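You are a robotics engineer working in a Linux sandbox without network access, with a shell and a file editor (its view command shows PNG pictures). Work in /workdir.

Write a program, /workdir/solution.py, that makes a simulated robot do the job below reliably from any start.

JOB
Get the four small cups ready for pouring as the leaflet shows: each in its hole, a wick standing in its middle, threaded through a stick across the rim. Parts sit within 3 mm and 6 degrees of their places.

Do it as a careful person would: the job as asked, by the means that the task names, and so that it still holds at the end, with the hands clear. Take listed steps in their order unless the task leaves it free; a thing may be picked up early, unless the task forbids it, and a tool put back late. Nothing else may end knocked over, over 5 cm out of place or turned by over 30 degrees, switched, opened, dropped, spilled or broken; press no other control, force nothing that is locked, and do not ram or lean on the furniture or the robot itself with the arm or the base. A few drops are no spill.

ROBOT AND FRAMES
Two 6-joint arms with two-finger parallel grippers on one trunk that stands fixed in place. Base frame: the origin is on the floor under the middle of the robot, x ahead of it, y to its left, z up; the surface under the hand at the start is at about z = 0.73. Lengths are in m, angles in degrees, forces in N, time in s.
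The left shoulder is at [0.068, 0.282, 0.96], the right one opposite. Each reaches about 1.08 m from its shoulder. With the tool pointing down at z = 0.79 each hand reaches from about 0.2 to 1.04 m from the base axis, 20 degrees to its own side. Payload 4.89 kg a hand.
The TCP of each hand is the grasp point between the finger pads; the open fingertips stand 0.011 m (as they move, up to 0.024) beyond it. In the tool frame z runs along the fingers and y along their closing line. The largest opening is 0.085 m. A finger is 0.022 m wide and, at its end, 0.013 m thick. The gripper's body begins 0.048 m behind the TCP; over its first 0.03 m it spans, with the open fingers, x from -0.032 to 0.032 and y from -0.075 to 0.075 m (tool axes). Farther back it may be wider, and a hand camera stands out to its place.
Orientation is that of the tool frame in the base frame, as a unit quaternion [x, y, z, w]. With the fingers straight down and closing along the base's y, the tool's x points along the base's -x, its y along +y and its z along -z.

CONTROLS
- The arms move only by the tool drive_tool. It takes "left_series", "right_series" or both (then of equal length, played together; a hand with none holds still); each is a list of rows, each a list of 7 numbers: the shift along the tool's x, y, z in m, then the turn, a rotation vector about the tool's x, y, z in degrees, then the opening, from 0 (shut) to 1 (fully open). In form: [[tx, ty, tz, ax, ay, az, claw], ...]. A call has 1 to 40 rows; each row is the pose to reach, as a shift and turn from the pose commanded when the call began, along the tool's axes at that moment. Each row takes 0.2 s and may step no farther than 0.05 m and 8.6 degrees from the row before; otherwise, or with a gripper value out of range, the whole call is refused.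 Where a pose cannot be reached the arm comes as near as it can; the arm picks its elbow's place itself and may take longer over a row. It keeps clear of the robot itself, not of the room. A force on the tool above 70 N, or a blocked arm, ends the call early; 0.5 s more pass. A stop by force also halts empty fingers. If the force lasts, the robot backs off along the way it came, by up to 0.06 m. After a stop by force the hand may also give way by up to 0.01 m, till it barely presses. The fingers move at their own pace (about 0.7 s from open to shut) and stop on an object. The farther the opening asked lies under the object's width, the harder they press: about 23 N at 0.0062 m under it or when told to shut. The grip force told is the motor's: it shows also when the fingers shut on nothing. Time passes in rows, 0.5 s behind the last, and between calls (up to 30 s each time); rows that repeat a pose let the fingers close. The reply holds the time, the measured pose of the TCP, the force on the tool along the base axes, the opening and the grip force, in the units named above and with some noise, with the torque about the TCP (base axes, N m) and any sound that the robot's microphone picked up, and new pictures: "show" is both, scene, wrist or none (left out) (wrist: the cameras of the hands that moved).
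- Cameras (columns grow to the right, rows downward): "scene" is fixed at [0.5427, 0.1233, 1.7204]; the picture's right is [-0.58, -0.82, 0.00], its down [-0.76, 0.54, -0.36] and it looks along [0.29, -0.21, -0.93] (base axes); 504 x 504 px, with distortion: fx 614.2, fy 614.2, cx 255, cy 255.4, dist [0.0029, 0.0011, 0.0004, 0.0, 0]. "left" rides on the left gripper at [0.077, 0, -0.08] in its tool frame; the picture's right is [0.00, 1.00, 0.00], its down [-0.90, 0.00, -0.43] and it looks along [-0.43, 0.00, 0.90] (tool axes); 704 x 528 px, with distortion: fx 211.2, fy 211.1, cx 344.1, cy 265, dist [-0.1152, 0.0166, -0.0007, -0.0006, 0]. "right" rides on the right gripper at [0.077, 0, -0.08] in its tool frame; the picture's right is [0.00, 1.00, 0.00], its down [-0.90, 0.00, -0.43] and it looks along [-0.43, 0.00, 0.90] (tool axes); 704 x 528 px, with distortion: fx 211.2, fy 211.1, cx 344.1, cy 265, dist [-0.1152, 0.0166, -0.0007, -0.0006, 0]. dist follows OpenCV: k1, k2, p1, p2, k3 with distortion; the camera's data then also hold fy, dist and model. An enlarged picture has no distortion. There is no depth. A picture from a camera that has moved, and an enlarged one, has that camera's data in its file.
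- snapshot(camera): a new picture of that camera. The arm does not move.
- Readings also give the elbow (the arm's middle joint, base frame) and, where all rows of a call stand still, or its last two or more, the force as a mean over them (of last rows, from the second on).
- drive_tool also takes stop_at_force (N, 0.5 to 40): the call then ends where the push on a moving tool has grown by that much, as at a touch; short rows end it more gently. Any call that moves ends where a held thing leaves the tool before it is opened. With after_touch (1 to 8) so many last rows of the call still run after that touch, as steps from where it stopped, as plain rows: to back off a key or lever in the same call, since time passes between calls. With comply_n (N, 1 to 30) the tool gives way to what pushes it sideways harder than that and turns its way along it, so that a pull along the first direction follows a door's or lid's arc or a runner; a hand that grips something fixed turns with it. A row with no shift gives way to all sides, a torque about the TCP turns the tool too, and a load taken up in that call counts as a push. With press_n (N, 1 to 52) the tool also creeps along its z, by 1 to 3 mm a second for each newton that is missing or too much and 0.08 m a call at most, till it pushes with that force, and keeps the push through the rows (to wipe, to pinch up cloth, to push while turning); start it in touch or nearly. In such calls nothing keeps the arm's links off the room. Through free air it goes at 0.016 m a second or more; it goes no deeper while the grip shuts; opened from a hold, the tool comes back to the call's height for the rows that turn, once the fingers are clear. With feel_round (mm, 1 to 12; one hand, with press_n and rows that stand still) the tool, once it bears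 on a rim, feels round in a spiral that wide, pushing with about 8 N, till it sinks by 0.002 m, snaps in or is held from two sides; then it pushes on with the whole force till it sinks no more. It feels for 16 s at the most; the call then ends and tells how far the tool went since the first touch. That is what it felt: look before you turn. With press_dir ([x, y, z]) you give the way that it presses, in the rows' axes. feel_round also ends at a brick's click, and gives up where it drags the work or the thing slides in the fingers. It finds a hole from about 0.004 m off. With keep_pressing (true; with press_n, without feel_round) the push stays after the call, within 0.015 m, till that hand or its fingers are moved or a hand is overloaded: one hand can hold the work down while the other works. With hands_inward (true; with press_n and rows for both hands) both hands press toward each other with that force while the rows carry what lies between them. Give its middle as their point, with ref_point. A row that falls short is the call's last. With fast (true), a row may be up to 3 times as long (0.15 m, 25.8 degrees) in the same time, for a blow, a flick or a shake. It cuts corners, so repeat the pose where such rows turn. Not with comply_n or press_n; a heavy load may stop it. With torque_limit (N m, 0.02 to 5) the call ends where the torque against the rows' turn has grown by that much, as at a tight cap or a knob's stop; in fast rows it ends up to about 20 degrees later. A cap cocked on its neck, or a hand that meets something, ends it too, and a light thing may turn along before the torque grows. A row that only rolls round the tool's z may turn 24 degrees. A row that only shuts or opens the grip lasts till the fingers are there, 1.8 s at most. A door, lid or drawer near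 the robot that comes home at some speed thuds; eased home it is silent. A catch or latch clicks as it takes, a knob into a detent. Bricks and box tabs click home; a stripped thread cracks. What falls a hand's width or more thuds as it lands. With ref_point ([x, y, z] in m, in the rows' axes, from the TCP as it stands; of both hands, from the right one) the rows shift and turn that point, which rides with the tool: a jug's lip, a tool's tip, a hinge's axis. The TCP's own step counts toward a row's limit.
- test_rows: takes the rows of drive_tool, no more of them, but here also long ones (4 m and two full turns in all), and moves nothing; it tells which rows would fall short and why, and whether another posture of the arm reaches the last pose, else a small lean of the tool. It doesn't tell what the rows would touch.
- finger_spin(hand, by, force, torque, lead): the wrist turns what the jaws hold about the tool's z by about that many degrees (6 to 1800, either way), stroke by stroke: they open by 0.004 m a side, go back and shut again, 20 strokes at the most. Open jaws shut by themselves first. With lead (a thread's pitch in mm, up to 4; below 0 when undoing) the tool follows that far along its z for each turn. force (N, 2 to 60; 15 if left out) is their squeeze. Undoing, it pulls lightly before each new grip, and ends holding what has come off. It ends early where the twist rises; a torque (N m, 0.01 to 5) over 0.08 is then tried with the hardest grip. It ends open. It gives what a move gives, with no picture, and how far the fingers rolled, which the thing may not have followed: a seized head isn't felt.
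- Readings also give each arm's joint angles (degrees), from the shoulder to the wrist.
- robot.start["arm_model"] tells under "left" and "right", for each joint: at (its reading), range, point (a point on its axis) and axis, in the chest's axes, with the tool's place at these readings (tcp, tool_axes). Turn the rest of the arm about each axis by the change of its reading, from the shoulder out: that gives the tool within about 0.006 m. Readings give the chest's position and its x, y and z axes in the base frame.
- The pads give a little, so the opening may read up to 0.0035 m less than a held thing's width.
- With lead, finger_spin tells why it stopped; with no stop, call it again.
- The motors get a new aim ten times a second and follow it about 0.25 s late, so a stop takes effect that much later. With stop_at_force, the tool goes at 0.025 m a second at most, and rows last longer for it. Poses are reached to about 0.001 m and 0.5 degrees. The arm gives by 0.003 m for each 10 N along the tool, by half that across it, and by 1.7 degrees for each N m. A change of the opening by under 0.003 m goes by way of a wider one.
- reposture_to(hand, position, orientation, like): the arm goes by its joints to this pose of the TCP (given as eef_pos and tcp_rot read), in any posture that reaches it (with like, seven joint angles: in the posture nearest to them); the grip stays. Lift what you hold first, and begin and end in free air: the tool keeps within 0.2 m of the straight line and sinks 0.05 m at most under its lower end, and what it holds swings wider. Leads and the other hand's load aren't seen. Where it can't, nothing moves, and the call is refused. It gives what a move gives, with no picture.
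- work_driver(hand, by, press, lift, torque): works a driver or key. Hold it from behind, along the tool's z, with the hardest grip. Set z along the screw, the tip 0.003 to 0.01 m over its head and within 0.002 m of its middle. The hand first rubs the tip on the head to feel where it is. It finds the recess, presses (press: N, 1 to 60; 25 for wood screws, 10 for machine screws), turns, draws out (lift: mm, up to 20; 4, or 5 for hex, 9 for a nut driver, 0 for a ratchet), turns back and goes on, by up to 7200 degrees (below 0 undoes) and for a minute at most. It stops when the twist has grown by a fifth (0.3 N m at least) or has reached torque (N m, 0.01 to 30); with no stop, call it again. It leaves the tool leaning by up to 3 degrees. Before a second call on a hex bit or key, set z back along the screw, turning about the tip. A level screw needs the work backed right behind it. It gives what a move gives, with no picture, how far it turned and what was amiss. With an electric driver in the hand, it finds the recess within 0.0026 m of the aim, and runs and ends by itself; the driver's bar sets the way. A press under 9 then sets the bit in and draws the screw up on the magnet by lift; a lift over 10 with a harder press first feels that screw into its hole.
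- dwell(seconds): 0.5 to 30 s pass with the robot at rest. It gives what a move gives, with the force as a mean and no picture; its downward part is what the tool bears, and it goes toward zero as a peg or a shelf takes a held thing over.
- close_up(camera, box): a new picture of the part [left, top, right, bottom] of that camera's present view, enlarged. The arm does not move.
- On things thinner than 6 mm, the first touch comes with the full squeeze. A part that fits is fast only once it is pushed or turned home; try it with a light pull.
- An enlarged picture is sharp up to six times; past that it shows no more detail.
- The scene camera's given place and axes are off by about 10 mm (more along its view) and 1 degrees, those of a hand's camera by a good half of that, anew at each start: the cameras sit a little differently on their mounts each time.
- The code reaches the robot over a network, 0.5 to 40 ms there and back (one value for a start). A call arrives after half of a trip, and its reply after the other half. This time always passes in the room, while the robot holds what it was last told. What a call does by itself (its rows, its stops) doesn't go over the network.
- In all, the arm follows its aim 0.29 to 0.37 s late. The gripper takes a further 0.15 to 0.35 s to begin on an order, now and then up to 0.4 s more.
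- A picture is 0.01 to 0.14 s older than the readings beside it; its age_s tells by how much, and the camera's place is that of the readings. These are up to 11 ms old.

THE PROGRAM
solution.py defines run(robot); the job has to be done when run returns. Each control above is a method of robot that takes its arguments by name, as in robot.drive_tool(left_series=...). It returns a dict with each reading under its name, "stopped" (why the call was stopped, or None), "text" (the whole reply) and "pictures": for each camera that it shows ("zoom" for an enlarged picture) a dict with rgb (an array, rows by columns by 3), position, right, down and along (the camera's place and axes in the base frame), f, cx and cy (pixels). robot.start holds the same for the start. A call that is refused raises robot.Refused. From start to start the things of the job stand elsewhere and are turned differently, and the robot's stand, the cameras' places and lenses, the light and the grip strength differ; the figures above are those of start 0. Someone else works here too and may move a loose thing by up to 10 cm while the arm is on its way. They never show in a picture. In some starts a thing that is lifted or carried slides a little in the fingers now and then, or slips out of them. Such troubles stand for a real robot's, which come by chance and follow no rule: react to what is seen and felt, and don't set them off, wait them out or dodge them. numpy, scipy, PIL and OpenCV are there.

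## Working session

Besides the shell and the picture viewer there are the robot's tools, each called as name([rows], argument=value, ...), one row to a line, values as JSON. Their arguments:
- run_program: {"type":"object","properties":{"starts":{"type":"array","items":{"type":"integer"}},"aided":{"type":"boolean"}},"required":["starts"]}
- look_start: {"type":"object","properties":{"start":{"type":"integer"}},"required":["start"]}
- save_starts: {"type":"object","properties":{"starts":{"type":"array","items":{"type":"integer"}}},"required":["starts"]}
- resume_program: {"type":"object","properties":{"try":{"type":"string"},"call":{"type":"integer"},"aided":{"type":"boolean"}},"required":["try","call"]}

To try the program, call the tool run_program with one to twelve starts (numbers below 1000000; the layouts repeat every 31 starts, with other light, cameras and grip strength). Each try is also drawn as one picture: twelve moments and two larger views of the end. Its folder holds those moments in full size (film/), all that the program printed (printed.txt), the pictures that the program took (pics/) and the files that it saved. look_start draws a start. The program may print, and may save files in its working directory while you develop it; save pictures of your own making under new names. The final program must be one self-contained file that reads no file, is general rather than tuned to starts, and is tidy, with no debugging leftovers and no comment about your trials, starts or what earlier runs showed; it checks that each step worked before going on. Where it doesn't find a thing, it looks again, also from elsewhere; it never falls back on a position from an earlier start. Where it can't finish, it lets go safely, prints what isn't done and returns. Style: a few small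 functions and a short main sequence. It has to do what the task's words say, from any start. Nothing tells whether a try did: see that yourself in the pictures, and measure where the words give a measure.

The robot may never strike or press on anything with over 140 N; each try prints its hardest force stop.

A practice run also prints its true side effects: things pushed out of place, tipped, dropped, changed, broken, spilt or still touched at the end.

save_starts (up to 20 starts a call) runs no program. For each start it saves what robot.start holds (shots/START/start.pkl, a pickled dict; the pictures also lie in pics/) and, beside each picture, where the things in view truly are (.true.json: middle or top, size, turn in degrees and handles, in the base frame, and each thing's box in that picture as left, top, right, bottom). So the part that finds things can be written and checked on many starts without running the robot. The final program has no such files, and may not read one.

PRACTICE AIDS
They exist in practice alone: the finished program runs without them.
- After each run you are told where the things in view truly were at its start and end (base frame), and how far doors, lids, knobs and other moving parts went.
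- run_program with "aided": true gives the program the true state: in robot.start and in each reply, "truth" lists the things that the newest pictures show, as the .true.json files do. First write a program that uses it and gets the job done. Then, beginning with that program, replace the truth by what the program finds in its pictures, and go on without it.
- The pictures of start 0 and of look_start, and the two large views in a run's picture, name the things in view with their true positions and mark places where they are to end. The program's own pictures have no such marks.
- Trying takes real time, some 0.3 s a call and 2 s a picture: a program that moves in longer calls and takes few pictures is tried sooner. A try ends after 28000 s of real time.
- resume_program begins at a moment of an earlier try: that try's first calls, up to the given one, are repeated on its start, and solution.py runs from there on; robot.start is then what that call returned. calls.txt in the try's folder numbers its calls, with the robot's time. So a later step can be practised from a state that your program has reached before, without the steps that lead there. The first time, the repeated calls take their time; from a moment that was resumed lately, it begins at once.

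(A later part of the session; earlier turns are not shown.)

View /workdir/runs/029_start1014/film.png

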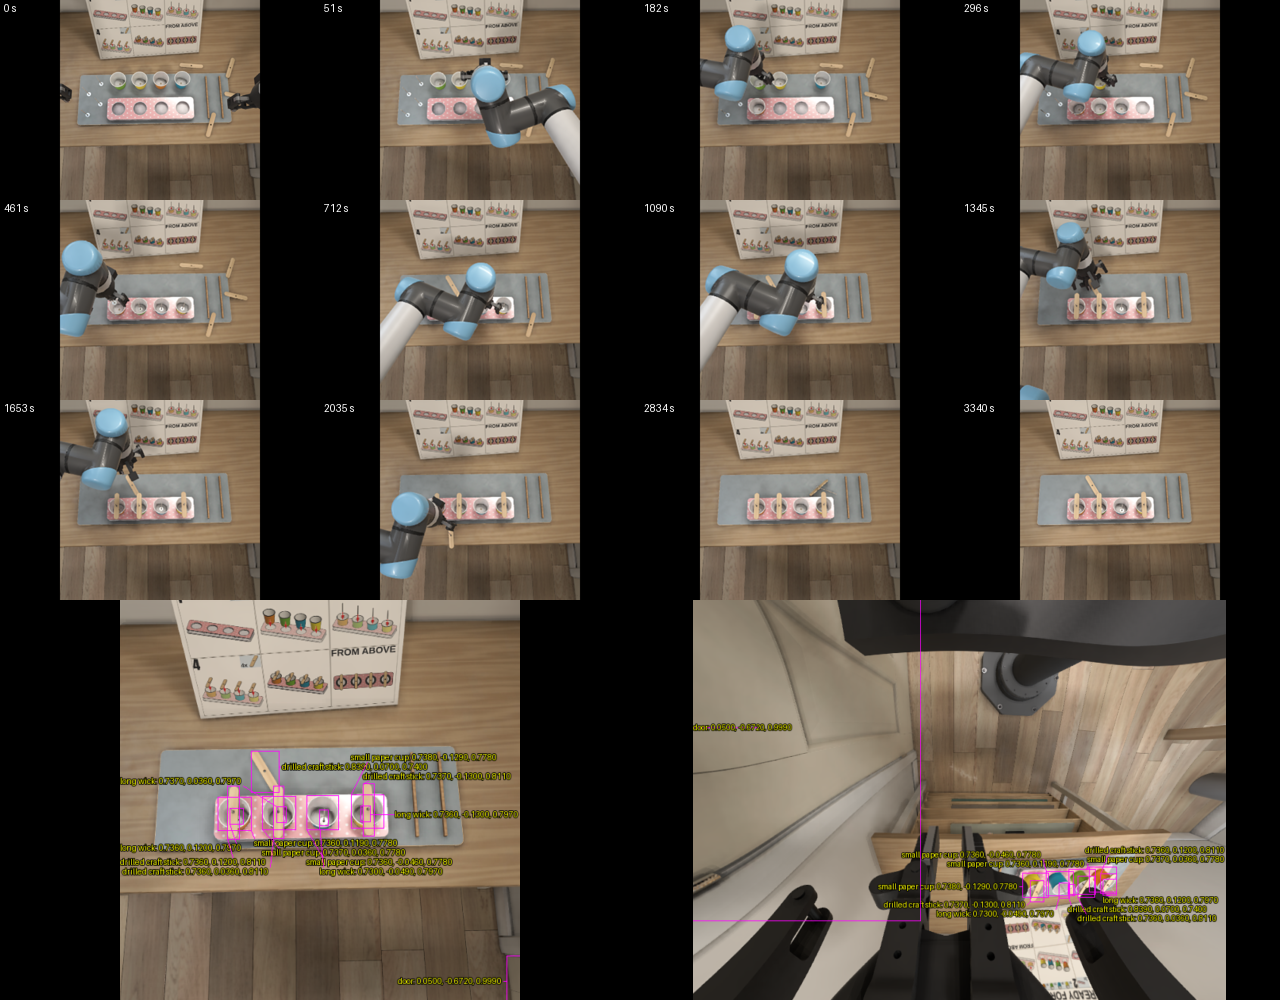

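```bash
cd /workdir; cat src/10_base.py src/20_view.py
```

```text
"""Get four paper cups ready for pouring: cups into the holder, a wick into each, a stick over each wick.

Lengths are in metres, angles in degrees, and a pose is a 4 x 4 matrix in the base frame.
"""
import copy
import functools
import itertools
from collections import namedtuple

import cv2
import numpy as np
from scipy.optimize import linprog
from scipy.spatial.transform import Rotation

UP = np.array([0.0, 0.0, 1.0])


class Setback(Exception):
    """A step did not work out."""


# ---------------------------------------------------------------- geometry

def shift(x=0.0, y=0.0, z=0.0):
    pose = np.eye(4)
    pose[:3, 3] = x, y, z
    return pose


def turn(x=0.0, y=0.0, z=0.0):
    """The pose that turns by a rotation vector."""
    pose = np.eye(4)
    pose[:3, :3] = cv2.Rodrigues(np.radians([x, y, z]))[0]
    return pose


def yaws(*bounds):
    """The turns about z through a range of angles."""
    return [turn(z=angle) for angle in np.arange(*bounds)]


def rotation_vector(pose):
    return Rotation.from_matrix(pose[:3, :3]).as_rotvec(degrees=True)


def inverse(pose):
    return np.linalg.inv(pose)


def apply(pose, points):
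    return points @ pose[:3, :3].T + pose[:3, 3]


def placed(pose, position):
    """The same orientation at another position."""
    return shift(*(position - pose[:3, 3])) @ pose


def nudged(pose, change):
    """A pose shifted by change[:3] and turned about its origin by change[3:] radians, in base axes."""
    return placed(turn(*np.degrees(change[3:])) @ pose, pose[:3, 3] + change[:3])


def difference(pose, other):
    """The change that nudges another pose into a pose."""
    return np.r_[(pose - other)[:3, 3], np.radians(rotation_vector(pose @ inverse(other)))]


def unit(vectors):
    return vectors / (np.linalg.norm(vectors, axis=-1, keepdims=True) + 1e-12)


def angle_between(a, b):
    return np.degrees(np.arccos(np.clip(unit(a) @ unit(b), -1, 1)))


def heading(vector):
    return np.degrees(np.arctan2(vector[1], vector[0]))


def pointing(axis):
    """A turn that takes z onto an axis and keeps y level."""
    return turn(z=heading(axis)) @ turn(y=angle_between(axis, UP))


def apart(a, b):
    """The level distance between two poses."""
    return np.linalg.norm(a[:2, 3] - b[:2, 3])


def ring(radius, z=0.0, count=48):
    """Points on a level circle about the z axis, and the outward direction at each."""
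    angles = (np.arange(count) + 0.5) * 2 * np.pi / count
    outward = np.c_[np.cos(angles), np.sin(angles), np.zeros(count)]
    return radius * outward + z * UP, outward


def block(half_x, half_y, low, high):
    """The corners of a box about the z axis."""
    return np.array(list(itertools.product((-half_x, half_x), (-half_y, half_y), (low, high))))


# ---------------------------------------------------------------- the arms

FULL_OPENING = 0.085
POINTING_DOWN = turn(y=180)
CAMERA_MOUNT = shift(0.077, 0, -0.08) @ turn(z=90) @ turn(x=-25.5)
SHOULDERS = {"left": np.array([0.06, 0.42, 0.96]), "right": np.array([0.06, -0.42, 0.96])}
TOOL_LENGTH, WRIST_OFFSET, WRIST_LINK, ARM_RADIUS = 0.242, 0.134, 0.1, 0.075
LONGEST_STRETCH, DEEPEST_DIP = 0.812, 0.05
PARKING, ARMS_APART = np.array([0.38, 0.38, 1.02]), 0.26


def tool_frame(yaw=0.0, pitch=0.0):
    """Fingers down with the camera behind them, facing along yaw and swung forward by pitch."""
    return turn(z=yaw) @ POINTING_DOWN @ turn(y=-pitch)


def yaw_and_lean(pose):
    """Split a tool's orientation into its yaw and the lean that follows, as a rotation vector."""
    axis = -pose[:3, 2]
    lean = unit(np.cross(UP, axis)) * angle_between(UP, axis)
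    return heading(-(turn(*-lean) @ pose)[:3, 0]), lean


def straight_way(start, goal, step):
    """Tool poses along a straight line; the yaw never passes round behind the wrist."""
    (yaw0, lean0), (yaw1, lean1) = yaw_and_lean(start), yaw_and_lean(goal)
    travel, swing = goal[:3, 3] - start[:3, 3], np.hypot(yaw1 - yaw0, np.linalg.norm(lean1 - lean0))
    count = int(max(np.linalg.norm(travel) / step, swing / 7.5)) + 1
    return [placed(turn(*(lean0 + t * (lean1 - lean0))) @ tool_frame(yaw0 + t * (yaw1 - yaw0)),
                   start[:3, 3] + t * travel) for t in np.arange(1, count + 1) / count]


def way_out(tool):
    """The most upward direction in which open fingers slide off what lies between them."""
    return unit(UP - tool[2, 1] * tool[:3, 1])


def fingertip(width):
    """How far the fingertips stand beyond the TCP at an opening."""
    return np.sqrt(0.0575 ** 2 - (width / 2 - 0.0057) ** 2) - 0.033


def finger_parts(width):
    """The fingers and their links as wedges of eight corners each, in the tool frame."""
    gap, tip = width / 2, fingertip(width)
    slices = [(tip, 0.011, gap, gap + 0.008), (tip - 0.004, 0.011, gap, gap + 0.008),
              (tip - 0.007, 0.011, gap, gap + 0.014), (tip - 0.036, 0.011, gap, gap + 0.016),
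              (tip - 0.041, 0.02, gap, gap + 0.033), (-0.05, 0.02, gap, 0.075)]
    return [np.array([[x, side * y, z] for z, half, inner, outer in pair
                      for x in (-half, half) for y in (inner, outer)])
            for side in (-1, 1) for pair in zip(slices, slices[1:])]


def skin(corners, spacing):
    """Points all over the faces of a wedge or box of eight corners."""
    points = corners.reshape(2, 2, 2, 3)
    for axis in range(3):
        count = int(np.linalg.norm(np.diff(points, axis=axis), axis=-1).max() / spacing) + 2
        points = np.linspace(points.take(0, axis), points.take(1, axis), count, axis=axis)
    on_face = np.ones(points.shape[:3], bool)
    on_face[1:-1, 1:-1, 1:-1] = False
    return points[on_face]


GRIPPER_BODY = np.r_[skin(block(0.036, 0.078, -0.08, -0.047), 0.02), skin(block(0.045, 0.045, -0.17, -0.08), 0.045),
                     skin(block(0.04, 0.03, -0.12, -0.062) + [0.068, 0, 0], 0.02),
                     skin(block(0.06, 0.06, -0.3, -0.17), 0.065)]


@functools.cache
def gripper_points(width):
    fingers = [skin(part, 0.0058 if part[:, 2].min() > -0.03 else 0.02) for part in finger_parts(width)]
    return np.unique(np.concatenate([*fingers, GRIPPER_BODY]).round(5), axis=0)


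class Hand:
    """One arm with its gripper and its camera."""

    def __init__(self, robot, side):
        self.robot, self.side, self.sign = robot, side, np.sign(SHOULDERS[side][1])
        self.reply = robot.start
        self.commanded = self.pose
        self.lens = robot.start["pictures"][side]
        self.asked_width = min(self.width, FULL_OPENING)
        self.mount_error, self.calibrated = np.eye(4), False
        self.place_errors, self.wall = [], -np.inf
        self.load, self.load_in_tool, self.grip = None, None, None

    @property
    def width(self):
        return self.reply[self.side + "_width"]

    @property
    def pose(self):
        rotation = Rotation.from_quat(self.reply[self.side + "_tcp_rot"]).as_rotvec(degrees=True)
        return shift(*self.reply[self.side + "_eef_pos"]) @ turn(*rotation)

    @property
    def outline(self):
        """Points on the gripper and on what it holds, in the tool frame."""
        points = gripper_points(round(self.asked_width, 3))
        return points if self.load is None else np.r_[points, apply(self.load_in_tool, self.load.hull)]

    def facing(self, position):
        """The yaw in which the arm points at a position."""
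        return heading(position - SHOULDERS[self.side])

    def reaches(self, pose):
        wrist = pose[:3, 3] - TOOL_LENGTH * pose[:3, 2] - SHOULDERS[self.side]
        aside = np.arcsin(min(1.0, WRIST_OFFSET / np.hypot(*wrist[:2]))) * self.sign
        swing = np.arctan2(wrist[1], wrist[0]) + aside
        ahead = np.array([np.cos(swing), np.sin(swing), 0])
        link = unit(pose[2, 2] * -ahead + pose[:3, 2] @ ahead * UP)
        forearm_end = wrist - WRIST_LINK * link
        outermost = SHOULDERS[self.side][1] + min(forearm_end @ ahead * ahead[1], wrist[1]) - ARM_RADIUS
        other_hand = PARKING * [1, -self.sign, 1] - SHOULDERS[self.side]
        return (0.3 < np.hypot(forearm_end @ ahead, forearm_end[2]) < LONGEST_STRETCH
                and forearm_end[2] > -DEEPEST_DIP and outermost > self.wall
                and all(np.hypot(*(joint - other_hand)[:2]) > ARMS_APART for joint in (wrist, forearm_end))
                and angle_between(link, -pose[:3, 0]) < 150 and abs(yaw_and_lean(pose)[0]) < 165)

    def drive(self, poses, width=None, **options):
        """Play tool poses as rows, and tell whether they were stopped early.

        Rows count from the commanded pose. The joints' friction leaves each reading a little off it, so its
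        estimate follows the readings only in part, unless the arm has set it anew.
        """
        widths = np.broadcast_to(self.asked_width if width is None else width, len(poses))
        steps, self.asked_width = inverse(self.commanded) @ poses, widths[-1]
        rows = [np.r_[step[:3, 3], rotation_vector(step), np.clip(width / FULL_OPENING, 0, 1)].tolist()
                for step, width in zip(steps, widths)]
        try:
            self.reply = self.robot.drive_tool(**{self.side + "_series": rows}, **options)
        except self.robot.Refused as refusal:
            raise Setback(f"a move of the {self.side} hand was refused: {refusal}") from None
        miss = difference(self.pose, poses[-1])
        fell_short = np.linalg.norm(miss[:3]) > 0.004 or "out of reach" in self.reply["text"]
        anew = self.reply["stopped"] or "press_n" in options or fell_short
        self.commanded = self.pose if anew else nudged(poses[-1], miss / 4)
        return bool(self.reply["stopped"])

    def follow(self, goals, step, width=None, **options):
        """Go through the goals in turn and come to rest at the last; tell whether a stop came first."""
        legs = zip((self.commanded, *goals), goals)
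        way = [pose for start, goal in legs for pose in straight_way(start, goal, step)]
        parts = [way[first:first + 38] for first in range(0, len(way), 38)]
        return any(self.drive(rows + rows[-1:] * 2, width, **options) for rows in parts)

    def move(self, *goals, width=None):
        """Go through free air. A hand that holds nothing goes on when it is told that a thing has left it."""
        stopped = self.follow(goals, 0.045, width)
        if stopped and self.load is None and "left the tool" in self.reply["stopped"]:
            nearest = np.argmin([np.linalg.norm((goal - self.pose)[:3, 3]) for goal in goals])
            stopped = self.follow(goals[nearest:], 0.045, width)
        if stopped:
            raise Setback(f"the {self.side} hand was stopped: {self.reply['stopped']}")

    def feel_towards(self, goal, step=0.004):
        """Go slowly to a goal, and tell whether a touch ended the way."""
        return self.follow([goal], step, stop_at_force=2.0)

    def settle(self, goal, point, tolerance):
        """Come down to a goal afresh until a point that rides on the tool is well over its place."""
        for _ in range(6):
            if apart(self.pose @ point, goal @ point) < tolerance:
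                break
            self.move(shift(z=0.002) @ goal, goal)

    def set_width(self, width):
        self.drive([self.commanded] * 3, width)

    def close_to(self, width, steps):
        """Close the fingers, the last of the way in small steps so as not to dent a soft thing."""
        if steps > 1:
            self.drive([self.commanded] * steps, np.linspace(width + 0.007, width, steps))
        self.set_width(width)

    def pinches(self):
        """Whether something keeps the fingers from closing; a soft thing may take a second reading to feel."""
        for _ in range(2):
            if (self.width > self.asked_width + 0.0012
                    or self.asked_width > 0 and self.reply[self.side + "_gripper_force"] > 0.35):
                return True
            self.set_width(self.asked_width)
        return False

    def photograph(self, points):
        """An enlarged picture from the hand's camera that takes in the points."""
        seen = apply(inverse(self.pose @ CAMERA_MOUNT @ self.mount_error), points)
        seen[:, 2] = np.maximum(seen[:, 2], 0.02)
        lens, size = self.lens, np.array(self.lens["rgb"].shape[1::-1])
        matrix = np.array([[lens["f"], 0, lens["cx"]], [0, lens.get("fy", lens["f"]), lens["cy"]], [0, 0, 1]])
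        pixels = cv2.projectPoints(seen, np.zeros(3), np.zeros(3), matrix, lens.get("dist"))[0][:, 0]
        middle = np.clip((pixels.min(0) + pixels.max(0)) / 2, size / 8, size * 7 / 8)
        half = np.maximum(np.ptp(pixels, axis=0) / 2, size / 12)
        box = np.r_[np.maximum(middle - half, 0), np.minimum(middle + half, size)]
        picture = self.robot.close_up(camera=self.side, box=[int(v) for v in box])["pictures"]["zoom"]
        axes = Rotation.from_matrix(np.c_[picture["right"], picture["down"], picture["along"]])
        camera = shift(*picture["position"]) @ turn(*axes.as_rotvec(degrees=True))
        self.place_errors.append((camera @ inverse(CAMERA_MOUNT) - self.pose)[:3, 3])
        camera = shift(*-np.median(self.place_errors, axis=0)) @ camera
        return View(picture, self, camera @ inverse(CAMERA_MOUNT))


# ---------------------------------------------------------------- pictures

class View:
    """An undistorted picture from a hand's camera, with the tool's pose at that moment."""

    def __init__(self, picture, hand, tool):
        self.hand, self.tool = hand, tool
        self.focal, self.centre = picture["f"], np.array([picture["cx"], picture["cy"]])
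        rgb = picture["rgb"].astype(np.float32)
        self.image = cv2.GaussianBlur(rgb / np.float32(np.percentile(rgb, 70) + 1), (0, 0), 0.7)
        self.hidden_below = np.full(rgb.shape[:2], np.inf, np.float32)
        self.hidden_below[3:-3, 3:-3] = 0
        for part in finger_parts(hand.width):
            self.hide(apply(tool, part), 0.001 if hand.calibrated else 0.008)

    @property
    def camera(self):
        return self.tool @ CAMERA_MOUNT @ self.hand.mount_error

    @property
    def eye(self):
        return self.camera[:3, 3]

    @property
    def clear(self):
        return np.uint8(self.hidden_below == 0)

    def pixels(self, points):
        seen = apply(inverse(self.camera), points)
        return seen[..., :2] / np.maximum(seen[..., 2:], 0.01) * self.focal + self.centre

    def points_at(self, pixels, z):
        """The points on a level plane that are seen at some pixels."""
        sights = np.insert((pixels - self.centre) / self.focal, 2, 1, axis=-1) @ self.camera[:3, :3].T
        return self.eye + sights * (z - self.eye[2]) / np.minimum(sights[..., 2:], -0.1)

    def pixel_size(self, points):
        return apply(inverse(self.camera), points)[..., 2] / self.focal

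    def outline(self, points):
        return cv2.convexHull(np.clip(self.pixels(points), -5000, 5000).round().astype(np.int32))

    def hide(self, corners, margin, window=None):
        """Leave out of account what a convex body covers below its top, but for a window in it."""
        grown = (corners[:, None] + block(margin, margin, -margin, margin)).reshape(-1, 3)
        cover = cv2.fillConvexPoly(np.zeros_like(self.hidden_below), self.outline(grown), corners[:, 2].max())
        if window is not None:
            cv2.fillConvexPoly(cover, self.outline(window), 0)
        self.hidden_below = np.maximum(self.hidden_below, cover)

    def sees(self, points):
        column, row = np.clip(self.pixels(points).round(), 0, np.array(self.image.shape[1::-1]) - 1).astype(int).T
        return points[..., 2] > self.hidden_below[row, column].T

    def colours(self, pixels):
        """The colours at a two-dimensional array of pixels."""
        found = cv2.remap(self.image, pixels.astype(np.float32), None, cv2.INTER_LINEAR,
                          borderMode=cv2.BORDER_REPLICATE)
        return found.reshape(*pixels.shape[:2], -1)

    def onto_level(self, points, z):
        """Where the lines of sight through points meet a level plane."""
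        sight = points - self.eye
        return self.eye + sight * (z - self.eye[2]) / sight[..., 2:]

    def with_image(self, image):
        other = copy.copy(self)
        other.image = image
        return other


def saturated(contrast):
    return contrast ** 2 / (contrast ** 2 + 0.06 ** 2)


def find_edges(view, thing, pose, reach):
    """Look across each edge of a thing for the picture's edge, about as far as reach.

    A thing's tint asks for edges whose inside holds more of that colour mix; without one, any edge will do.
    Gives the points, their normals, the offsets found, the edges' strengths and the pixel size.
    """
    points, normals = thing.edges(apply(inverse(pose), view.eye))
    points, normals = apply(pose, points), normals @ pose[:3, :3].T
    seen = view.sees(points)
    points, normals = points[seen], normals[seen]
    if not len(points):
        return points, normals, np.zeros(0), np.zeros(0), np.zeros(0)
    pixel = view.pixel_size(points)
    steps, reach = np.linspace(-3, 3, 37), np.maximum(reach, pixel)
    middle = view.pixels(points)[:, None]
    across = (view.pixels(points + 1e-4 * normals)[:, None] - middle) / 1e-4
    line = middle + across * (reach[:, None] * steps)[..., None]
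    span = across * np.maximum(1.1 * pixel, reach / 8)[:, None, None]
    inner, outer = view.colours(line - span), view.colours(line + span)
    if thing.tint is None:
        contrast = np.linalg.norm(inner - outer, axis=2) / np.sqrt(3)
    else:
        contrast = np.maximum((inner - outer) @ np.array(thing.tint), 0)
    contrast = contrast / (0.3 + 0.7 * inner.mean(axis=(1, 2)))[:, None]
    before, here, after = contrast[:, :-2], contrast[:, 1:-1], contrast[:, 2:]
    strength = saturated(here) * (here >= before) * (here >= after)
    best = np.arange(len(points)), np.argmax(strength * np.exp(-steps[1:-1] ** 2 / 2), axis=1)
    between = (before - after)[best] / np.minimum(2 * (before + after - 2 * here)[best], -1e-6)
    offsets = (steps[1:-1][best[1]] + np.clip(between, -0.5, 0.5) / 6) * reach
    return points, normals, offsets, strength[best], pixel


def robust_step(rows, offsets, strengths, pixel, reach, prior, slack):
    """The change that explains the offsets best, heeding no stray ones; slack ties it to a prior."""
    change = np.zeros(rows.shape[1])
    scale, hold = np.maximum(reach / 2, pixel / 2), 1 / np.square(slack)
    for _ in range(4):
        weights = strengths / (1 + ((offsets - rows @ change) / scale) ** 2) / (2 * np.maximum(reach / 2, pixel)) ** 2
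        change = np.linalg.solve(rows.T * weights @ rows + np.diag(hold), rows.T * weights @ offsets + hold * prior)
    return change


def motion_rows(points, normals, pivot):
    """How a small shift and a small turn about a pivot move edges along their normals."""
    return np.c_[normals, np.cross(points - pivot, normals)]


FREE = (0.02, 0.02, 0.02, 0.3, 0.3, 0.3)
LEVEL = (0.02, 0.02, 1e-6, 1e-6, 1e-6, 0.3)
UPRIGHT = (0.01, 0.01, 1e-4, 0.002, 0.002, 0.01)


def fit(thing, pose, views, reach, finest=0.0003, slack=FREE):
    """Draw a pose onto the edges in the views, looking ever less far for them; slack counts at the thing's anchor."""
    total, anchor = np.zeros(6), thing.anchor
    for distance in np.geomspace(reach, finest, 4 + int(2 * np.log2(reach / finest))):
        found = [find_edges(view, thing, pose, distance) for view in views]
        points, normals, offsets, strengths, pixel = map(np.concatenate, zip(*found))
        change = robust_step(motion_rows(points, normals, (pose @ anchor)[:3, 3]), offsets, strengths, pixel,
                             distance, -total, slack)
        pose, total = nudged(pose @ anchor, change) @ inverse(anchor), total + change
    return pose


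def support(thing, pose, views):
    """The share of a thing's edges in view that the pictures bear out, and the number of those edges."""
    found = [find_edges(view, thing, pose, 0.0005) for view in views]
    _, _, offsets, strengths, pixel = map(np.concatenate, zip(*found))
    borne_out = strengths * np.exp(-(offsets / np.maximum(0.0006, pixel)) ** 2)
    return borne_out.sum() / max(len(offsets), 40), len(offsets)


class Area:
    """A level grid of cells about a centre; rows run along x and columns along y."""

    def __init__(self, centre, half, step):
        self.centre, self.half, self.step = np.array(centre), half, step
        self.corner = self.centre - [*half, 0]
        self.shape = [int(2 * length / step) + 1 for length in half]

    def raised(self, rise, step=0.002):
        return Area(self.centre + rise * UP, self.half, step)

    def resample(self, view, image, rise=0.0):
        """An image of a view as seen from straight above, with zeros where the view shows nothing."""
        lens = np.array([[view.focal, 0, view.centre[0]], [0, view.focal, view.centre[1]], [0, 0, 1]])
        cells = np.c_[[0, self.step, 0, 0], [self.step, 0, 0, 0], [*self.corner + rise * UP, 1]]
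        return cv2.warpPerspective(image, lens @ inverse(view.camera)[:3] @ cells, self.shape[::-1],
                                   flags=cv2.INTER_LINEAR | cv2.WARP_INVERSE_MAP)

    def peaks(self, scores, count, spacing):
        """The cells and positions of the highest scores, no two nearer than spacing."""
        scores, found, gap = scores.copy(), [], int(spacing / self.step)
        for _ in range(count):
            row, column = np.unravel_index(np.argmax(scores), scores.shape)
            found.append(((row, column), self.corner + self.step * np.array([row, column, 0])))
            scores[max(row - gap, 0):row + gap + 1, max(column - gap, 0):column + gap + 1] = -np.inf
        return found


def match_outline(view, thing, area, attitudes, count):
    """The likeliest poses of a thing, from sliding its outline over the view as seen from above."""
    plan = cv2.GaussianBlur(area.resample(view, view.image @ np.float32(thing.tint)), (0, 0), 1.2)
    slopes = np.stack(np.gradient(plan)) * cv2.erode(area.resample(view, view.clear), np.ones((9, 9)))
    slopes /= np.linalg.norm(slopes, axis=0) + 0.012
    maps = []
    for attitude in attitudes:
        pose = shift(*area.centre) @ attitude
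        points, normals = thing.edges(apply(inverse(pose), view.eye))
        on_plan = view.onto_level(apply(pose, points), area.centre[2])
        inward = unit(view.onto_level(apply(pose, points - 1e-4 * normals), area.centre[2]) - on_plan)
        cells = np.round((on_plan - area.centre)[:, :2] / area.step).astype(int)
        size = np.abs(cells).max(axis=0)
        kernels = np.zeros((2, *(2 * size + 1)), np.float32)
        for axis in (0, 1):
            np.add.at(kernels[axis], tuple((cells + size).T), inward[:, axis] / len(cells))
        maps.append(sum(cv2.filter2D(slopes[axis], -1, kernels[axis], borderType=cv2.BORDER_CONSTANT)
                        for axis in (0, 1)))
    best = np.argmax(maps, axis=0)
    return [shift(*position) @ attitudes[best[cell]]
            for cell, position in area.peaks(np.max(maps, axis=0), count, 0.02)]


def calibrate(hand, holder, views, doubt=0.008):
    """Find how the hand's camera really sits on its mount, from views of the holder's holes."""
    pose, total = holder.pose, np.zeros(12)
    slack = (0.02, 0.02, 0.02, 1e-6, 1e-6, 0.1, 0.01, 0.01, 0.01, 0.02, 0.02, 0.02)
    for reach in np.geomspace(doubt, 0.0003, 14):
        found = []
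        for view in views:
            points, normals, *rest = find_edges(view, holder, pose, reach)
            of_camera = motion_rows(points, normals, view.eye) @ np.kron(np.eye(2), view.camera[:3, :3])
            found.append((np.c_[motion_rows(points, normals, pose[:3, 3]), -of_camera], *rest))
        change = robust_step(*map(np.concatenate, zip(*found)), reach, -total, slack)
        pose, total = nudged(pose, change[:6]), total + change
        hand.mount_error = hand.mount_error @ nudged(np.eye(4), change[6:])
    return pose
```

```bash
cd /workdir; cat src/30_things.py src/40_find.py
```

```text
# ---------------------------------------------------------------- the things

def rim_edges(points, outward, eye):
    """Level edges, with their normals across the line of sight."""
    normals = unit(np.cross(points - eye, np.cross(UP, outward)))
    return points, normals * np.sign(eye[2] - points[:, 2:])


def tube_edges(points, tangents, radius, eye):
    """Both flanks of a round tube."""
    normals = unit(np.cross(points - eye, tangents))
    return np.r_[points + radius * normals, points - radius * normals], np.r_[normals, -normals]


def rounded_outline(half_x, half_y, radius, z, spacing):
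    """Points along a level rectangle with round corners, and the outward direction at each."""
    corners, outward = ring(radius, z, 4 * max(int(radius / spacing * 1.6), 1))
    parts = [(corners + np.sign(outward) * [half_x - radius, half_y - radius, 0], outward)]
    for (x, y), length, out in (((1, 0), half_y, half_x), ((0, 1), half_x, half_y)):
        count = round(2 * (length - radius) / spacing)
        along = (np.arange(count)[:, None] - (count - 1) / 2) * spacing
        for normal in np.array([[x, y, 0.0], [-x, -y, 0.0]]):
            parts.append((along * [y, x, 0] + out * normal + z * UP, np.ones_like(along) * normal))
    return joined(*parts)


def joined(*parts):
    return tuple(map(np.concatenate, zip(*parts)))


def chosen(part, keep):
    return part[0][keep], part[1][keep]


def faces(part, eye):
    """Which points of an outline have their outer side towards the eye."""
    return np.sum((eye - part[0]) * part[1], axis=1) > 0


def outside(*excesses):
    """The signed distance to a solid, given how far points exceed each of its half sizes."""
    beyond = np.sqrt(sum(np.maximum(excess, 0) ** 2 for excess in excesses))
    return beyond + np.minimum(functools.reduce(np.maximum, excesses), 0)


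def box_distance(points, half_x, half_y, low, high):
    x, y, z = points.T
    return outside(np.abs(x) - half_x, np.abs(y) - half_y, np.maximum(low - z, z - high))


def cone_distance(points, low_radius, high_radius, height):
    x, y, z = points.T
    radius = low_radius + (high_radius - low_radius) * np.clip(z / height, 0, 1)
    return outside(np.sqrt(x ** 2 + y ** 2) - radius, np.maximum(-z, z - height))


Grip = namedtuple("Grip", "tool opening squeeze cost")
ALL_ROUND = yaws(0, 360, 15)


def both_ways(*angles):
    return sorted({sign * angle for angle in angles for sign in (1, -1)}, key=abs)


def pivot(height, angle):
    """A turn about the closing line of fingers that hold a thing at a height."""
    return shift(z=height) @ turn(y=angle) @ shift(z=-height)


def tip_grip(point, swing, opening, squeeze, cost, pose=np.eye(4)):
    """A grip that brings the lowest part of the fingertips to a point, for a thing at a pose."""
    tool = tool_frame(0, swing)
    lowest = np.array([0.011 * np.sign(swing), 0, fingertip(opening)])
    return Grip(inverse(pose) @ placed(tool, point - apply(tool, lowest)), opening, squeeze, cost)


class Thing:
    """A rigid thing. In its own frame it has edges(eye), distance(points) and points on its hull.

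    For seeing it:
      tint       the colour mix of which it holds more than what is round it, if any
      slack      how far a fit may shift and turn it (in radians); held_slack counts in the fingers, at its anchor
      doubtful   the share of its edges that must be seen for it to be there; from plain on, the search ends
      jolts      the ways in which it may have shifted
    For handling it:
      grips      the ways to hold it, with the fingers' closing line sloping by most_roll at the most
      spins      the turns that leave it looking the same; attitudes are those in which it rests
      rise       the height of its place over the bottom of a hole; it has to sit there within tolerance
      stops      the heights over its place at which it is looked at, is aimed for the last time, and is let go
      tries      how far along its x each try to put it in its place is aimed aside
    """
    tint, slack, held_slack, anchor = None, FREE, (0.01, 0.01, 0.01, 0.1, 0.1, 0.1), np.eye(4)
    doubtful, plain, jolts = 0.4, 0.62, [np.eye(4)]
    most_roll, tries = 0.4, (0, 0, 0)

    def __init__(self, pose=None):
        self.pose, self.examined = pose, False

    @property
    def position(self):
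        return self.pose[:3, 3]

    @property
    def body(self):
        return apply(self.pose, self.hull)

    @property
    def middle(self):
        return self.body.mean(axis=0)

    @property
    def jolted(self):
        return [self.pose @ self.anchor @ jolt @ inverse(self.anchor) for jolt in self.jolts]

    def clearance(self, points):
        return self.distance((points - self.position) @ self.pose[:3, :3])

    def overlaps(self, points):
        """Whether it shares any ground with the hull of some points, as seen from above."""
        hulls = [cv2.convexHull(np.float32(1000 * corners[:, :2])) for corners in (self.body, points)]
        return cv2.intersectConvexConvex(*hulls)[0] > 0


class Holder(Thing):
    """The origin is the middle of its top; the row of holes runs along y."""
    name, tint, slack, doubtful = "holder", (1.0, -0.8, 0.0), LEVEL, 0.3
    half, height, hole_radius, hole_depth = (0.043, 0.168), 0.028, 0.0271, 0.0199
    holes = [shift(y=0.083 * k) for k in (1.5, 0.5, -0.5, -1.5)]
    hull = block(*half, -height, 0)

    def edges(self, eye):
        border = rounded_outline(*self.half, 0.012, 0, 0.006)
        points, outward = ring(self.hole_radius)
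        holes = [(apply(hole, points), -outward) for hole in self.holes]
        return rim_edges(*joined(chosen(border, ~faces(border, eye)), *holes), eye)

    def distance(self, points):
        return box_distance(points, *self.half, -self.height, 0)


class Board(Thing):
    """The origin is the middle of its top; it carries two rails."""
    name, tint = "board", (-1.0, 0.0, 1.0)
    half, height = (0.105, 0.305), 0.009
    rails = [shift(0, -0.213), shift(0, -0.267)]
    rail_size = (0.088, 0.003, 0, 0.012)

    def edges(self, eye):
        return rim_edges(*rounded_outline(self.half[0] - 0.001, self.half[1] - 0.001, 0.012, 0, 0.008), eye)

    def distance(self, points):
        return np.min([box_distance(points, *self.half, -self.height, 0)]
                      + [box_distance(points - rail[:3, 3], *self.rail_size) for rail in self.rails], axis=0)


class Leaflet(Thing):
    """The origin is the middle of its lower edge; it leans back towards x."""
    name, tint = "leaflet", (-0.3, 0.0, 1.0)
    half_width, length, lean = 0.21, 0.31, turn(y=30)
    hull = apply(lean, block(0.002, half_width, 0, length))

    def edges(self, eye):
        along, upward = np.linspace(-self.half_width, self.half_width, 50), np.linspace(0, 0.09, 15)
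        points = np.r_[np.outer(along, [0, 1, 0]), np.outer(upward, UP) + [0, self.half_width, 0],
                       np.outer(upward, UP) - [0, self.half_width, 0]]
        tangents = np.repeat([[0, -1, 0], [0, 0, -1], [0, 0, 1]], [50, 15, 15], axis=0)
        points = apply(self.lean, points)
        return points, unit(np.cross(points - eye, apply(self.lean, tangents)))

    def distance(self, points):
        points = apply(inverse(self.lean), points) - [0.06, 0, 0]
        return box_distance(points, 0.06, self.half_width, -0.06, self.length)


class Cup(Thing):
    """The origin is the middle of its foot; z points to the mouth."""
    height, foot_radius, wall_radius, rim_radius, bead, floor = 0.062, 0.0225, 0.0287, 0.0297, 0.0011, 0.005
    hull = np.r_[ring(foot_radius, 0, 16)[0], ring(rim_radius + bead, height, 16)[0]]
    spins, rise, stops, tolerance = ALL_ROUND, 0.0, (0.03, 0.005, -0.003), 0.002
    firm_width, narrowing = 0.0577, 1.0
    jolts = [pivot(0.062, angle) @ shift(z=slide)
             for angle in both_ways(0, 10, 22, 40) for slide in both_ways(0, 0.008)]
    attitudes = [np.eye(4)] + [yaw @ turn(y=84) for yaw in yaws(0, 360, 30)]
    grips = [Grip(shift(z=0.062) @ tool_frame(0, swing), 0.073, 0.054, abs(swing) / 30)
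             for swing in both_ways(0, 10, 20, 30)]
    grips += [Grip(shift(z=0.056) @ tool_frame(0, swing), 0.076, 0.0535, abs(swing) / 30)
              for swing in both_ways(38, 45, 60, 75, 90, 105, 115)]
    grips += [Grip(shift(z=height) @ tool_frame(0, swing), opening, squeeze, cost)
              for height, opening, squeeze, cost in ((0.04, 0.076, 0.051, 3), (0.02, 0.068, 0.0475, 3.8))
              for swing in both_ways(90, 105, 112, 120, 135)]
    grips += [Grip(shift(0.025, 0, 0.031) @ turn(y=-90) @ turn(z=side) @ turn(y=swing), 0.078, 0.0585, 4)
              for side in (90, -90) for swing in (0, 7.5)]

    def __init__(self, colour, pose=None):
        super().__init__(pose)
        self.colour, self.name = colour, colour + " cup"

    def outer_wall(self, eye):
        """The wall's two flanks, and which points of a ring lie on the side that is seen."""
        slope = (self.wall_radius - self.foot_radius) / self.height
        spread = np.arccos(np.clip((self.foot_radius + slope * eye[2]) / np.hypot(*eye[:2]), -1, 1))
        angles = np.repeat(np.arctan2(eye[1], eye[0]) + spread * np.array([-1, 1]), 14)
        outward, z = np.c_[np.cos(angles), np.sin(angles), 0 * angles], np.tile(np.linspace(0.002, 0.056, 14), 2)
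        flanks = outward * (self.foot_radius + slope * z[:, None]) + np.outer(z, UP), unit(outward - slope * UP)
        return chosen(flanks, np.full(28, 0.3 < spread < 2.8)), ring(1)[1] @ unit(eye * [1, 1, 0]) > np.cos(spread)

    def through_mouth(self, points, eye):
        """How far from the axis the lines of sight to points pass the mouth."""
        if eye[2] <= self.height:
            return np.full(len(points), np.inf)
        crossing = points + (eye - points) * (self.height - points[:, 2:]) / (eye[2] - points[:, 2:])
        return np.hypot(*crossing[:, :2].T)

    def edges(self, eye):
        flanks, front = self.outer_wall(eye)
        wall = joined(flanks, chosen(rim_edges(*ring(self.foot_radius), eye), front | (eye[2] < 0)))
        points, outward = ring(self.rim_radius, self.height - self.bead)
        rim = tube_edges(points, np.cross(UP, outward), self.bead, eye)
        points, normals = joined(chosen(wall, self.through_mouth(wall[0], eye) > self.rim_radius + 2 * self.bead),
                                 chosen(rim, np.tile(front | (eye[2] > self.height), 2)))
        return points * [1, self.narrowing, 1], normals

    def distance(self, points):
        return cone_distance(points, self.foot_radius, self.rim_radius + self.bead / 2, self.height)

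    @property
    def mouth(self):
        return apply(self.pose, ring(self.rim_radius - self.bead, self.height)[0])


class CupPaint(Cup):
    """The coloured part of a cup alone."""
    tint = (1.0,)

    def edges(self, eye):
        flanks, front = self.outer_wall(eye)
        foot = rim_edges(*ring(self.foot_radius), eye)
        lip = rim_edges(*ring(self.rim_radius, self.height - 2 * self.bead), eye)
        return joined(flanks, chosen((foot[0], foot[1] * -np.sign(foot[1][:, 2:])), front),
                      chosen((lip[0], lip[1] * np.sign(lip[1][:, 2:])), front))


class Wick(Thing):
    """The origin is the middle of its tab's underside; z runs along the stem."""
    name, slack, held_slack = "wick", (0.01, 0.01, 0.002, 0.1, 0.1, 0.1), (0.001, 0.001, 0.001, 0.03, 0.03, 0.03)
    length, radius, tab_radius = 0.09, 0.00125, 0.0088
    hull = np.r_[ring(tab_radius, 0, 8)[0], ring(radius, length / 2, 4)[0], ring(radius, length, 4)[0]]
    spins, rise, stops, tolerance = ALL_ROUND, Cup.floor, (0.066, 0.004, -0.007), 0.0018
    attitudes = [np.eye(4)] + [yaw @ turn(y=94.8) for yaw in yaws(0, 360, 30)]
    jolts = [pivot(0.075, angle) @ shift(z=-slide)
             for angle in both_ways(0, 3, 6, 10, 14, 19, 25) for slide in (0, 0.005, 0.01, 0.015, 0.02)]
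    grips = [Grip(shift(z=0.09) @ tool_frame(0, swing), 0.018, 0.0, abs(swing) / 30)
             for swing in (0, 10, -10, 20, 28, 36)]
    grips += [tip_grip(np.array([along, 0, 0.0003]), swing, 0.013, 0.0, 2 + 10 * along, shift(z=0.0088) @ turn(y=94.8))
              for along in (0.074, 0.05, 0.035) for swing in (-57, -49, -41, -20, 0)]
    grips += [tip_grip(np.array([0.019, 0, 0.004]), swing, 0.011, 0.0, 4, shift(z=0.0088) @ turn(y=94.8))
              for swing in both_ways(0, 15, 30)]

    def edges(self, eye):
        stem = tube_edges(np.outer(np.linspace(0.008, self.length - 0.002, 36), UP), UP, self.radius, eye)
        sight = unit(self.length * UP - eye)
        onward = np.tile(unit(UP - sight[2] * sight), (4, 1))
        tip = (self.length - self.radius) * UP + self.radius * onward, onward
        return joined(stem, tip, rim_edges(*ring(self.tab_radius, 0.0005, 32), eye))

    def distance(self, points):
        return np.minimum(cone_distance(points, self.radius, self.radius, self.length),
                          cone_distance(points, self.tab_radius, self.tab_radius, 0.001))


class Tab(Wick):
    """The foot of a wick alone."""

    def edges(self, eye):
        return rim_edges(*ring(self.tab_radius, 0.0005, 32), eye)


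class Stick(Thing):
    """The origin is the middle of its hole; x runs along it and z is up."""
    name, doubtful, plain, held_slack, drags = "stick", 0.5, 0.75, (0.01, 0.01, 0.0002, 0.1, 0.1, 0.1), 0
    half, thickness, hole_radius = (0.0503, 0.009), 0.003, 0.0026
    hull = np.r_[rounded_outline(*half, half[1], -thickness / 2, 0.005)[0],
                 rounded_outline(*half, half[1], thickness / 2, 0.005)[0]]
    top = rounded_outline(*half, half[1], thickness / 2, 0.0025)
    underside = np.concatenate([rounded_outline(half_x, half_y, half_y, -0.0015, 0.0007)[0]
                                for half_x, half_y in (half, (0.0463, 0.005))])
    spins, rise, stops, tolerance = [np.eye(4), turn(z=180)], Cup.height + thickness / 2, (0.046, 0.037, 0.0), 0.0026
    jolts = [shift(x=slide) @ turn(y=angle)
             for angle in both_ways(0, 14) for slide in both_ways(0, 0.006, 0.012, 0.018, 0.025)]
    attitudes = [turn(z=yaw) for yaw in (0, 30, -30, 60, -60, 90)]
    most_roll, tries = 0.56, both_ways(0, 0.0013, 0.0026)
    grips = [tip_grip(np.array([along, 0, -depth]), swing, opening, 0.012,
                      abs(swing) / 20 + abs(along) / 0.025 + (0.004 - depth) * 100 + (0.028 - opening) * 60)
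             for along in both_ways(0, 0.01, 0.02, 0.03, 0.038) for swing in both_ways(0, 8, 16, 24, 32)
             for depth in (0.004, 0.0015) for opening in (0.028, 0.023)]
    presses = [tip_grip(np.array([across, 0, 0.0015]), swing, 0.04, 0.04, 0)
               for swing in both_ways(0, 12, 24) for across in both_ways(0, 0.003, 0.006)]

    def edges(self, eye):
        points, outward = ring(self.hole_radius, self.thickness / 2, 20)
        return rim_edges(*joined(self.top, (points, -outward)), eye)

    def distance(self, points):
        return box_distance(points, *self.half, -self.thickness / 2, self.thickness / 2)


class LitStick(Stick):
    """A stick that lies in the light, and so is paler than what is round it."""
    tint = (1.0, 0.0, 0.0)


# ---------------------------------------------------------------- finding the things

CUP_HUES = {"orange": (29, 11, 0.64), "green": (84, 19, 0.42), "blue": (192, 22, 0.42), "yellow": (51, 11, 0.45)}


def best_fit(thing, starts, views, reach, enough=1.0, **options):
    """Of the fits from several starts the one with the most evidence, as (supported share, pose)."""
    most, best = -np.inf, (0.0, None)
    for start in starts:
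        pose = fit(thing, start, views, reach, **options)
        share, count = support(thing, pose, views)
        evidence = (share - 0.3) * max(count, 40)
        if evidence > most:
            most, best = evidence, (share, pose)
        if best[0] > enough:
            break
    return best


def coincide(thing, other):
    return type(thing) is type(other) and np.mean(other.clearance(thing.body) < 0.005) > 0.3


def distinct(kind, candidates, least):
    """Things at the well supported poses among (support, pose) pairs; no two fill the same room."""
    things = []
    for share, pose in sorted(candidates, key=lambda pair: -pair[0]):
        thing = kind(pose)
        if share > least and not any(coincide(thing, other) for other in things):
            things.append(thing)
    return things


def painted(view, colour):
    """The view with an image of how much each pixel looks like the paint of a cup."""
    middle, spread, least = CUP_HUES[colour]
    hue, saturation, value = cv2.split(cv2.cvtColor(view.image, cv2.COLOR_RGB2HSV))
    likeness = np.exp(-((hue - middle) / spread) ** 4) * np.clip((saturation - least) / 0.16 + 0.5, 0, 1)
    return view.with_image(cv2.GaussianBlur(likeness * (value > 0.15), (0, 0), 1.0))


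def find_cup(colour, views, area):
    """The cup of a colour, standing or lying, in a list that is empty if it is not seen."""
    paints, area = [painted(view, colour) for view in views], area.raised(Cup.height / 2)
    plans = [cv2.GaussianBlur(area.resample(view, view.image), (0, 0), 0.012 / area.step) for view in paints]
    attitudes = Cup.attitudes + [turn(y=180)]
    for cell, position in area.peaks(sum(plans), 3, 0.04):
        telling = np.argsort([-plan[cell] for plan in plans])[:5]
        starts = [shift(*position) @ attitude @ shift(z=-Cup.height / 2) for attitude in attitudes]
        share, pose = best_fit(CupPaint(colour), starts, [paints[k] for k in telling], 0.012, 0.65, finest=0.001)
        if share > 0.22:
            return [Cup(colour, fit(Cup(colour), pose, [views[k] for k in telling], 0.001))]
    return []


def check_guess(bench, thing, guess, view, views, found, rises):
    """The fits in all views that a guess from one view leads to at several heights, unless it is among those found."""
    share, guess = best_fit(thing, [guess], [view], 0.003, finest=0.001, slack=LEVEL)
    known = any(other > 0.5 and np.linalg.norm(np.subtract(*view.pixels(np.array([pose, guess])[:, :3, 3])))
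                < 0.008 / view.pixel_size(guess[:3, 3]) for other, pose in found)
    if share < 0.35 or known:
        return []
    thing.pose = guess
    starts = [placed(guess, view.onto_level(guess[:3, 3], guess[2, 3] + rise)) for rise in rises]
    return [best_fit(thing, starts, [bench.screened(other, thing) for other in views], 0.003, 0.65)]


def find_sticks(bench, views, area):
    """The known sticks and those that lie low, lean on the board's edge, or lie on the holder or its cups."""
    def sticks(least):
        return [stick for stick in distinct(Stick, found, least) if stick.body[:, 2].min() > area.centre[2] - 0.005]

    found = [(1.0, thing.pose) for thing in bench.things if isinstance(thing, Stick)]
    level, rolled = yaws(-90, 90, 5), [yaw @ turn(x=35) for yaw in yaws(0, 360, 6)]
    for attitudes, rise, spread in ((level, 0.01, 0.01), (rolled, 0.01, 0.01), (level, 0.06, 0.02)):
        for view in views:
            if len(sticks(0.68 if view is not views[0] else 0.55)) >= len(Holder.holes):
                return sticks(0.55)
            for guess in match_outline(view, LitStick(), area.raised(rise), attitudes, 5):
                found += check_guess(bench, LitStick(), guess, view, views, found, (0.0, -spread, spread))
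    return sticks(0.55)


def stem_likeness(view, points, direction):
    """How much a two-dimensional array of points looks like parts of thin stems that run in a direction."""
    across = 2.2 * Wick.radius * unit(np.cross(points - view.eye, direction))
    left, middle, right = (view.colours(view.pixels(points + side * across)) for side in (-1, 0, 1))
    return saturated(np.sqrt(np.maximum(np.mean((middle - left) * (middle - right), axis=2), 0))) * view.sees(points)


def find_wicks(views, area):
    """The wicks that stand on the table or the board."""
    wick, rises, shown = Wick(), np.linspace(0.015, Wick.length - 0.003, 16), 0
    for view in views:
        pixels = np.dstack(np.meshgrid(*map(np.arange, view.clear.shape[::-1])))
        image = np.float32(stem_likeness(view, view.points_at(pixels, area.centre[2] + wick.length / 2), UP))
        shown += np.sqrt(np.mean([area.resample(view, image, rise) for rise in rises], axis=0))
    looks = sum(area.resample(view, np.float32(view.clear), wick.length / 2) for view in views)
    candidates = [best_fit(wick, [shift(*position + rise * UP) for rise in (Board.height, 0)], views, 0.001, 0.55,
                           slack=(0.01, 0.01, 0.001, 0.03, 0.03, 0.03))
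                  for _, position in area.peaks(shown / (looks + 1), 28, 0.012)]
    return distinct(Wick, candidates, 0.45)


def thin_lines(view, z, count=24):
    """The straight lines in a view that look most like stems, each as two points on a level plane."""
    grey = np.uint8(np.clip(150 * view.image.mean(axis=2), 0, 255))
    lines = view.points_at(cv2.createLineSegmentDetector().detect(grey)[0].reshape(-1, 2, 2), z)
    across = Wick.radius * unit(np.cross(lines - view.eye, np.diff(lines, axis=1)))
    lines = np.r_[lines + across, lines - across]
    spans = np.diff(lines, axis=1)
    likeness = stem_likeness(view, np.linspace(lines[:, 0], lines[:, 1], 16, axis=1), spans).mean(axis=1)
    lengths = np.linalg.norm(spans[:, 0], axis=1)
    return lines[np.argsort(-likeness ** 2 * np.minimum(lengths, 0.04) * (lengths < 0.13))[:count]]


def guess_fallen_wicks(views, area, known, count=20):
    """Likely poses of wicks in any attitude, from thin lines that two views share; a few poses for each line."""
    lines, stems = [thin_lines(view, area.centre[2] + 0.03) for view in views], []
    for (view, own), (other, others) in itertools.combinations(zip(views, lines), 2):
        normals, sights = np.cross(others[:, 0] - other.eye, others[:, 1] - other.eye), own - view.eye
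        with np.errstate(all="ignore"):
            depths = normals @ (other.eye - view.eye) / (sights @ normals.T)
        stems.append((view.eye + sights[:, None] * depths.transpose(0, 2, 1)[..., None]).reshape(-1, 2, 3))
    stems = np.concatenate(stems)
    stems = stems[np.all(np.abs(stems - area.centre - 0.06 * UP) < [*area.half, 0.065], axis=(1, 2))]
    for thing in known:
        stems = stems[thing.clearance(stems.mean(axis=1)) > 0.005]
    ways = unit(np.diff(stems, axis=1))
    points = stems.mean(axis=1, keepdims=True) + ways * np.arange(-0.1, 0.1, 0.002)[:, None]
    likeness = sum(stem_likeness(view, points, ways) for view in views) / (sum(view.sees(points) for view in views) + 1)
    scores = cv2.filter2D(likeness, -1, np.repeat([[-1.5, 0, 1, 0, -1.5]], [8, 4, 41, 4, 8], axis=1))
    guesses = []
    for best in np.argsort(-scores.max(axis=1)):
        middle = points[best, scores[best].argmax()]
        if len(guesses) < count and all(np.linalg.norm(middle - other) > 0.008 for other, _ in guesses):
            guesses.append((middle, ways[best, 0]))
    return [[shift(*middle) @ pointing(sign * way) @ shift(z=slide - Wick.length / 2)
             for sign in (1, -1) for slide in (0, -0.008, 0.008)] for middle, way in guesses]


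def find_level(thing, lookouts, views, area):
    """The best supported pose of a big thing that stands level in an area, as (support, pose)."""
    starts = [pose for view in lookouts for pose in match_outline(view, thing, area, yaws(-45, 46, 2), 2)]
    return best_fit(thing, starts + [thing.pose] * (thing.pose is not None), views, 0.004, slack=LEVEL)
```

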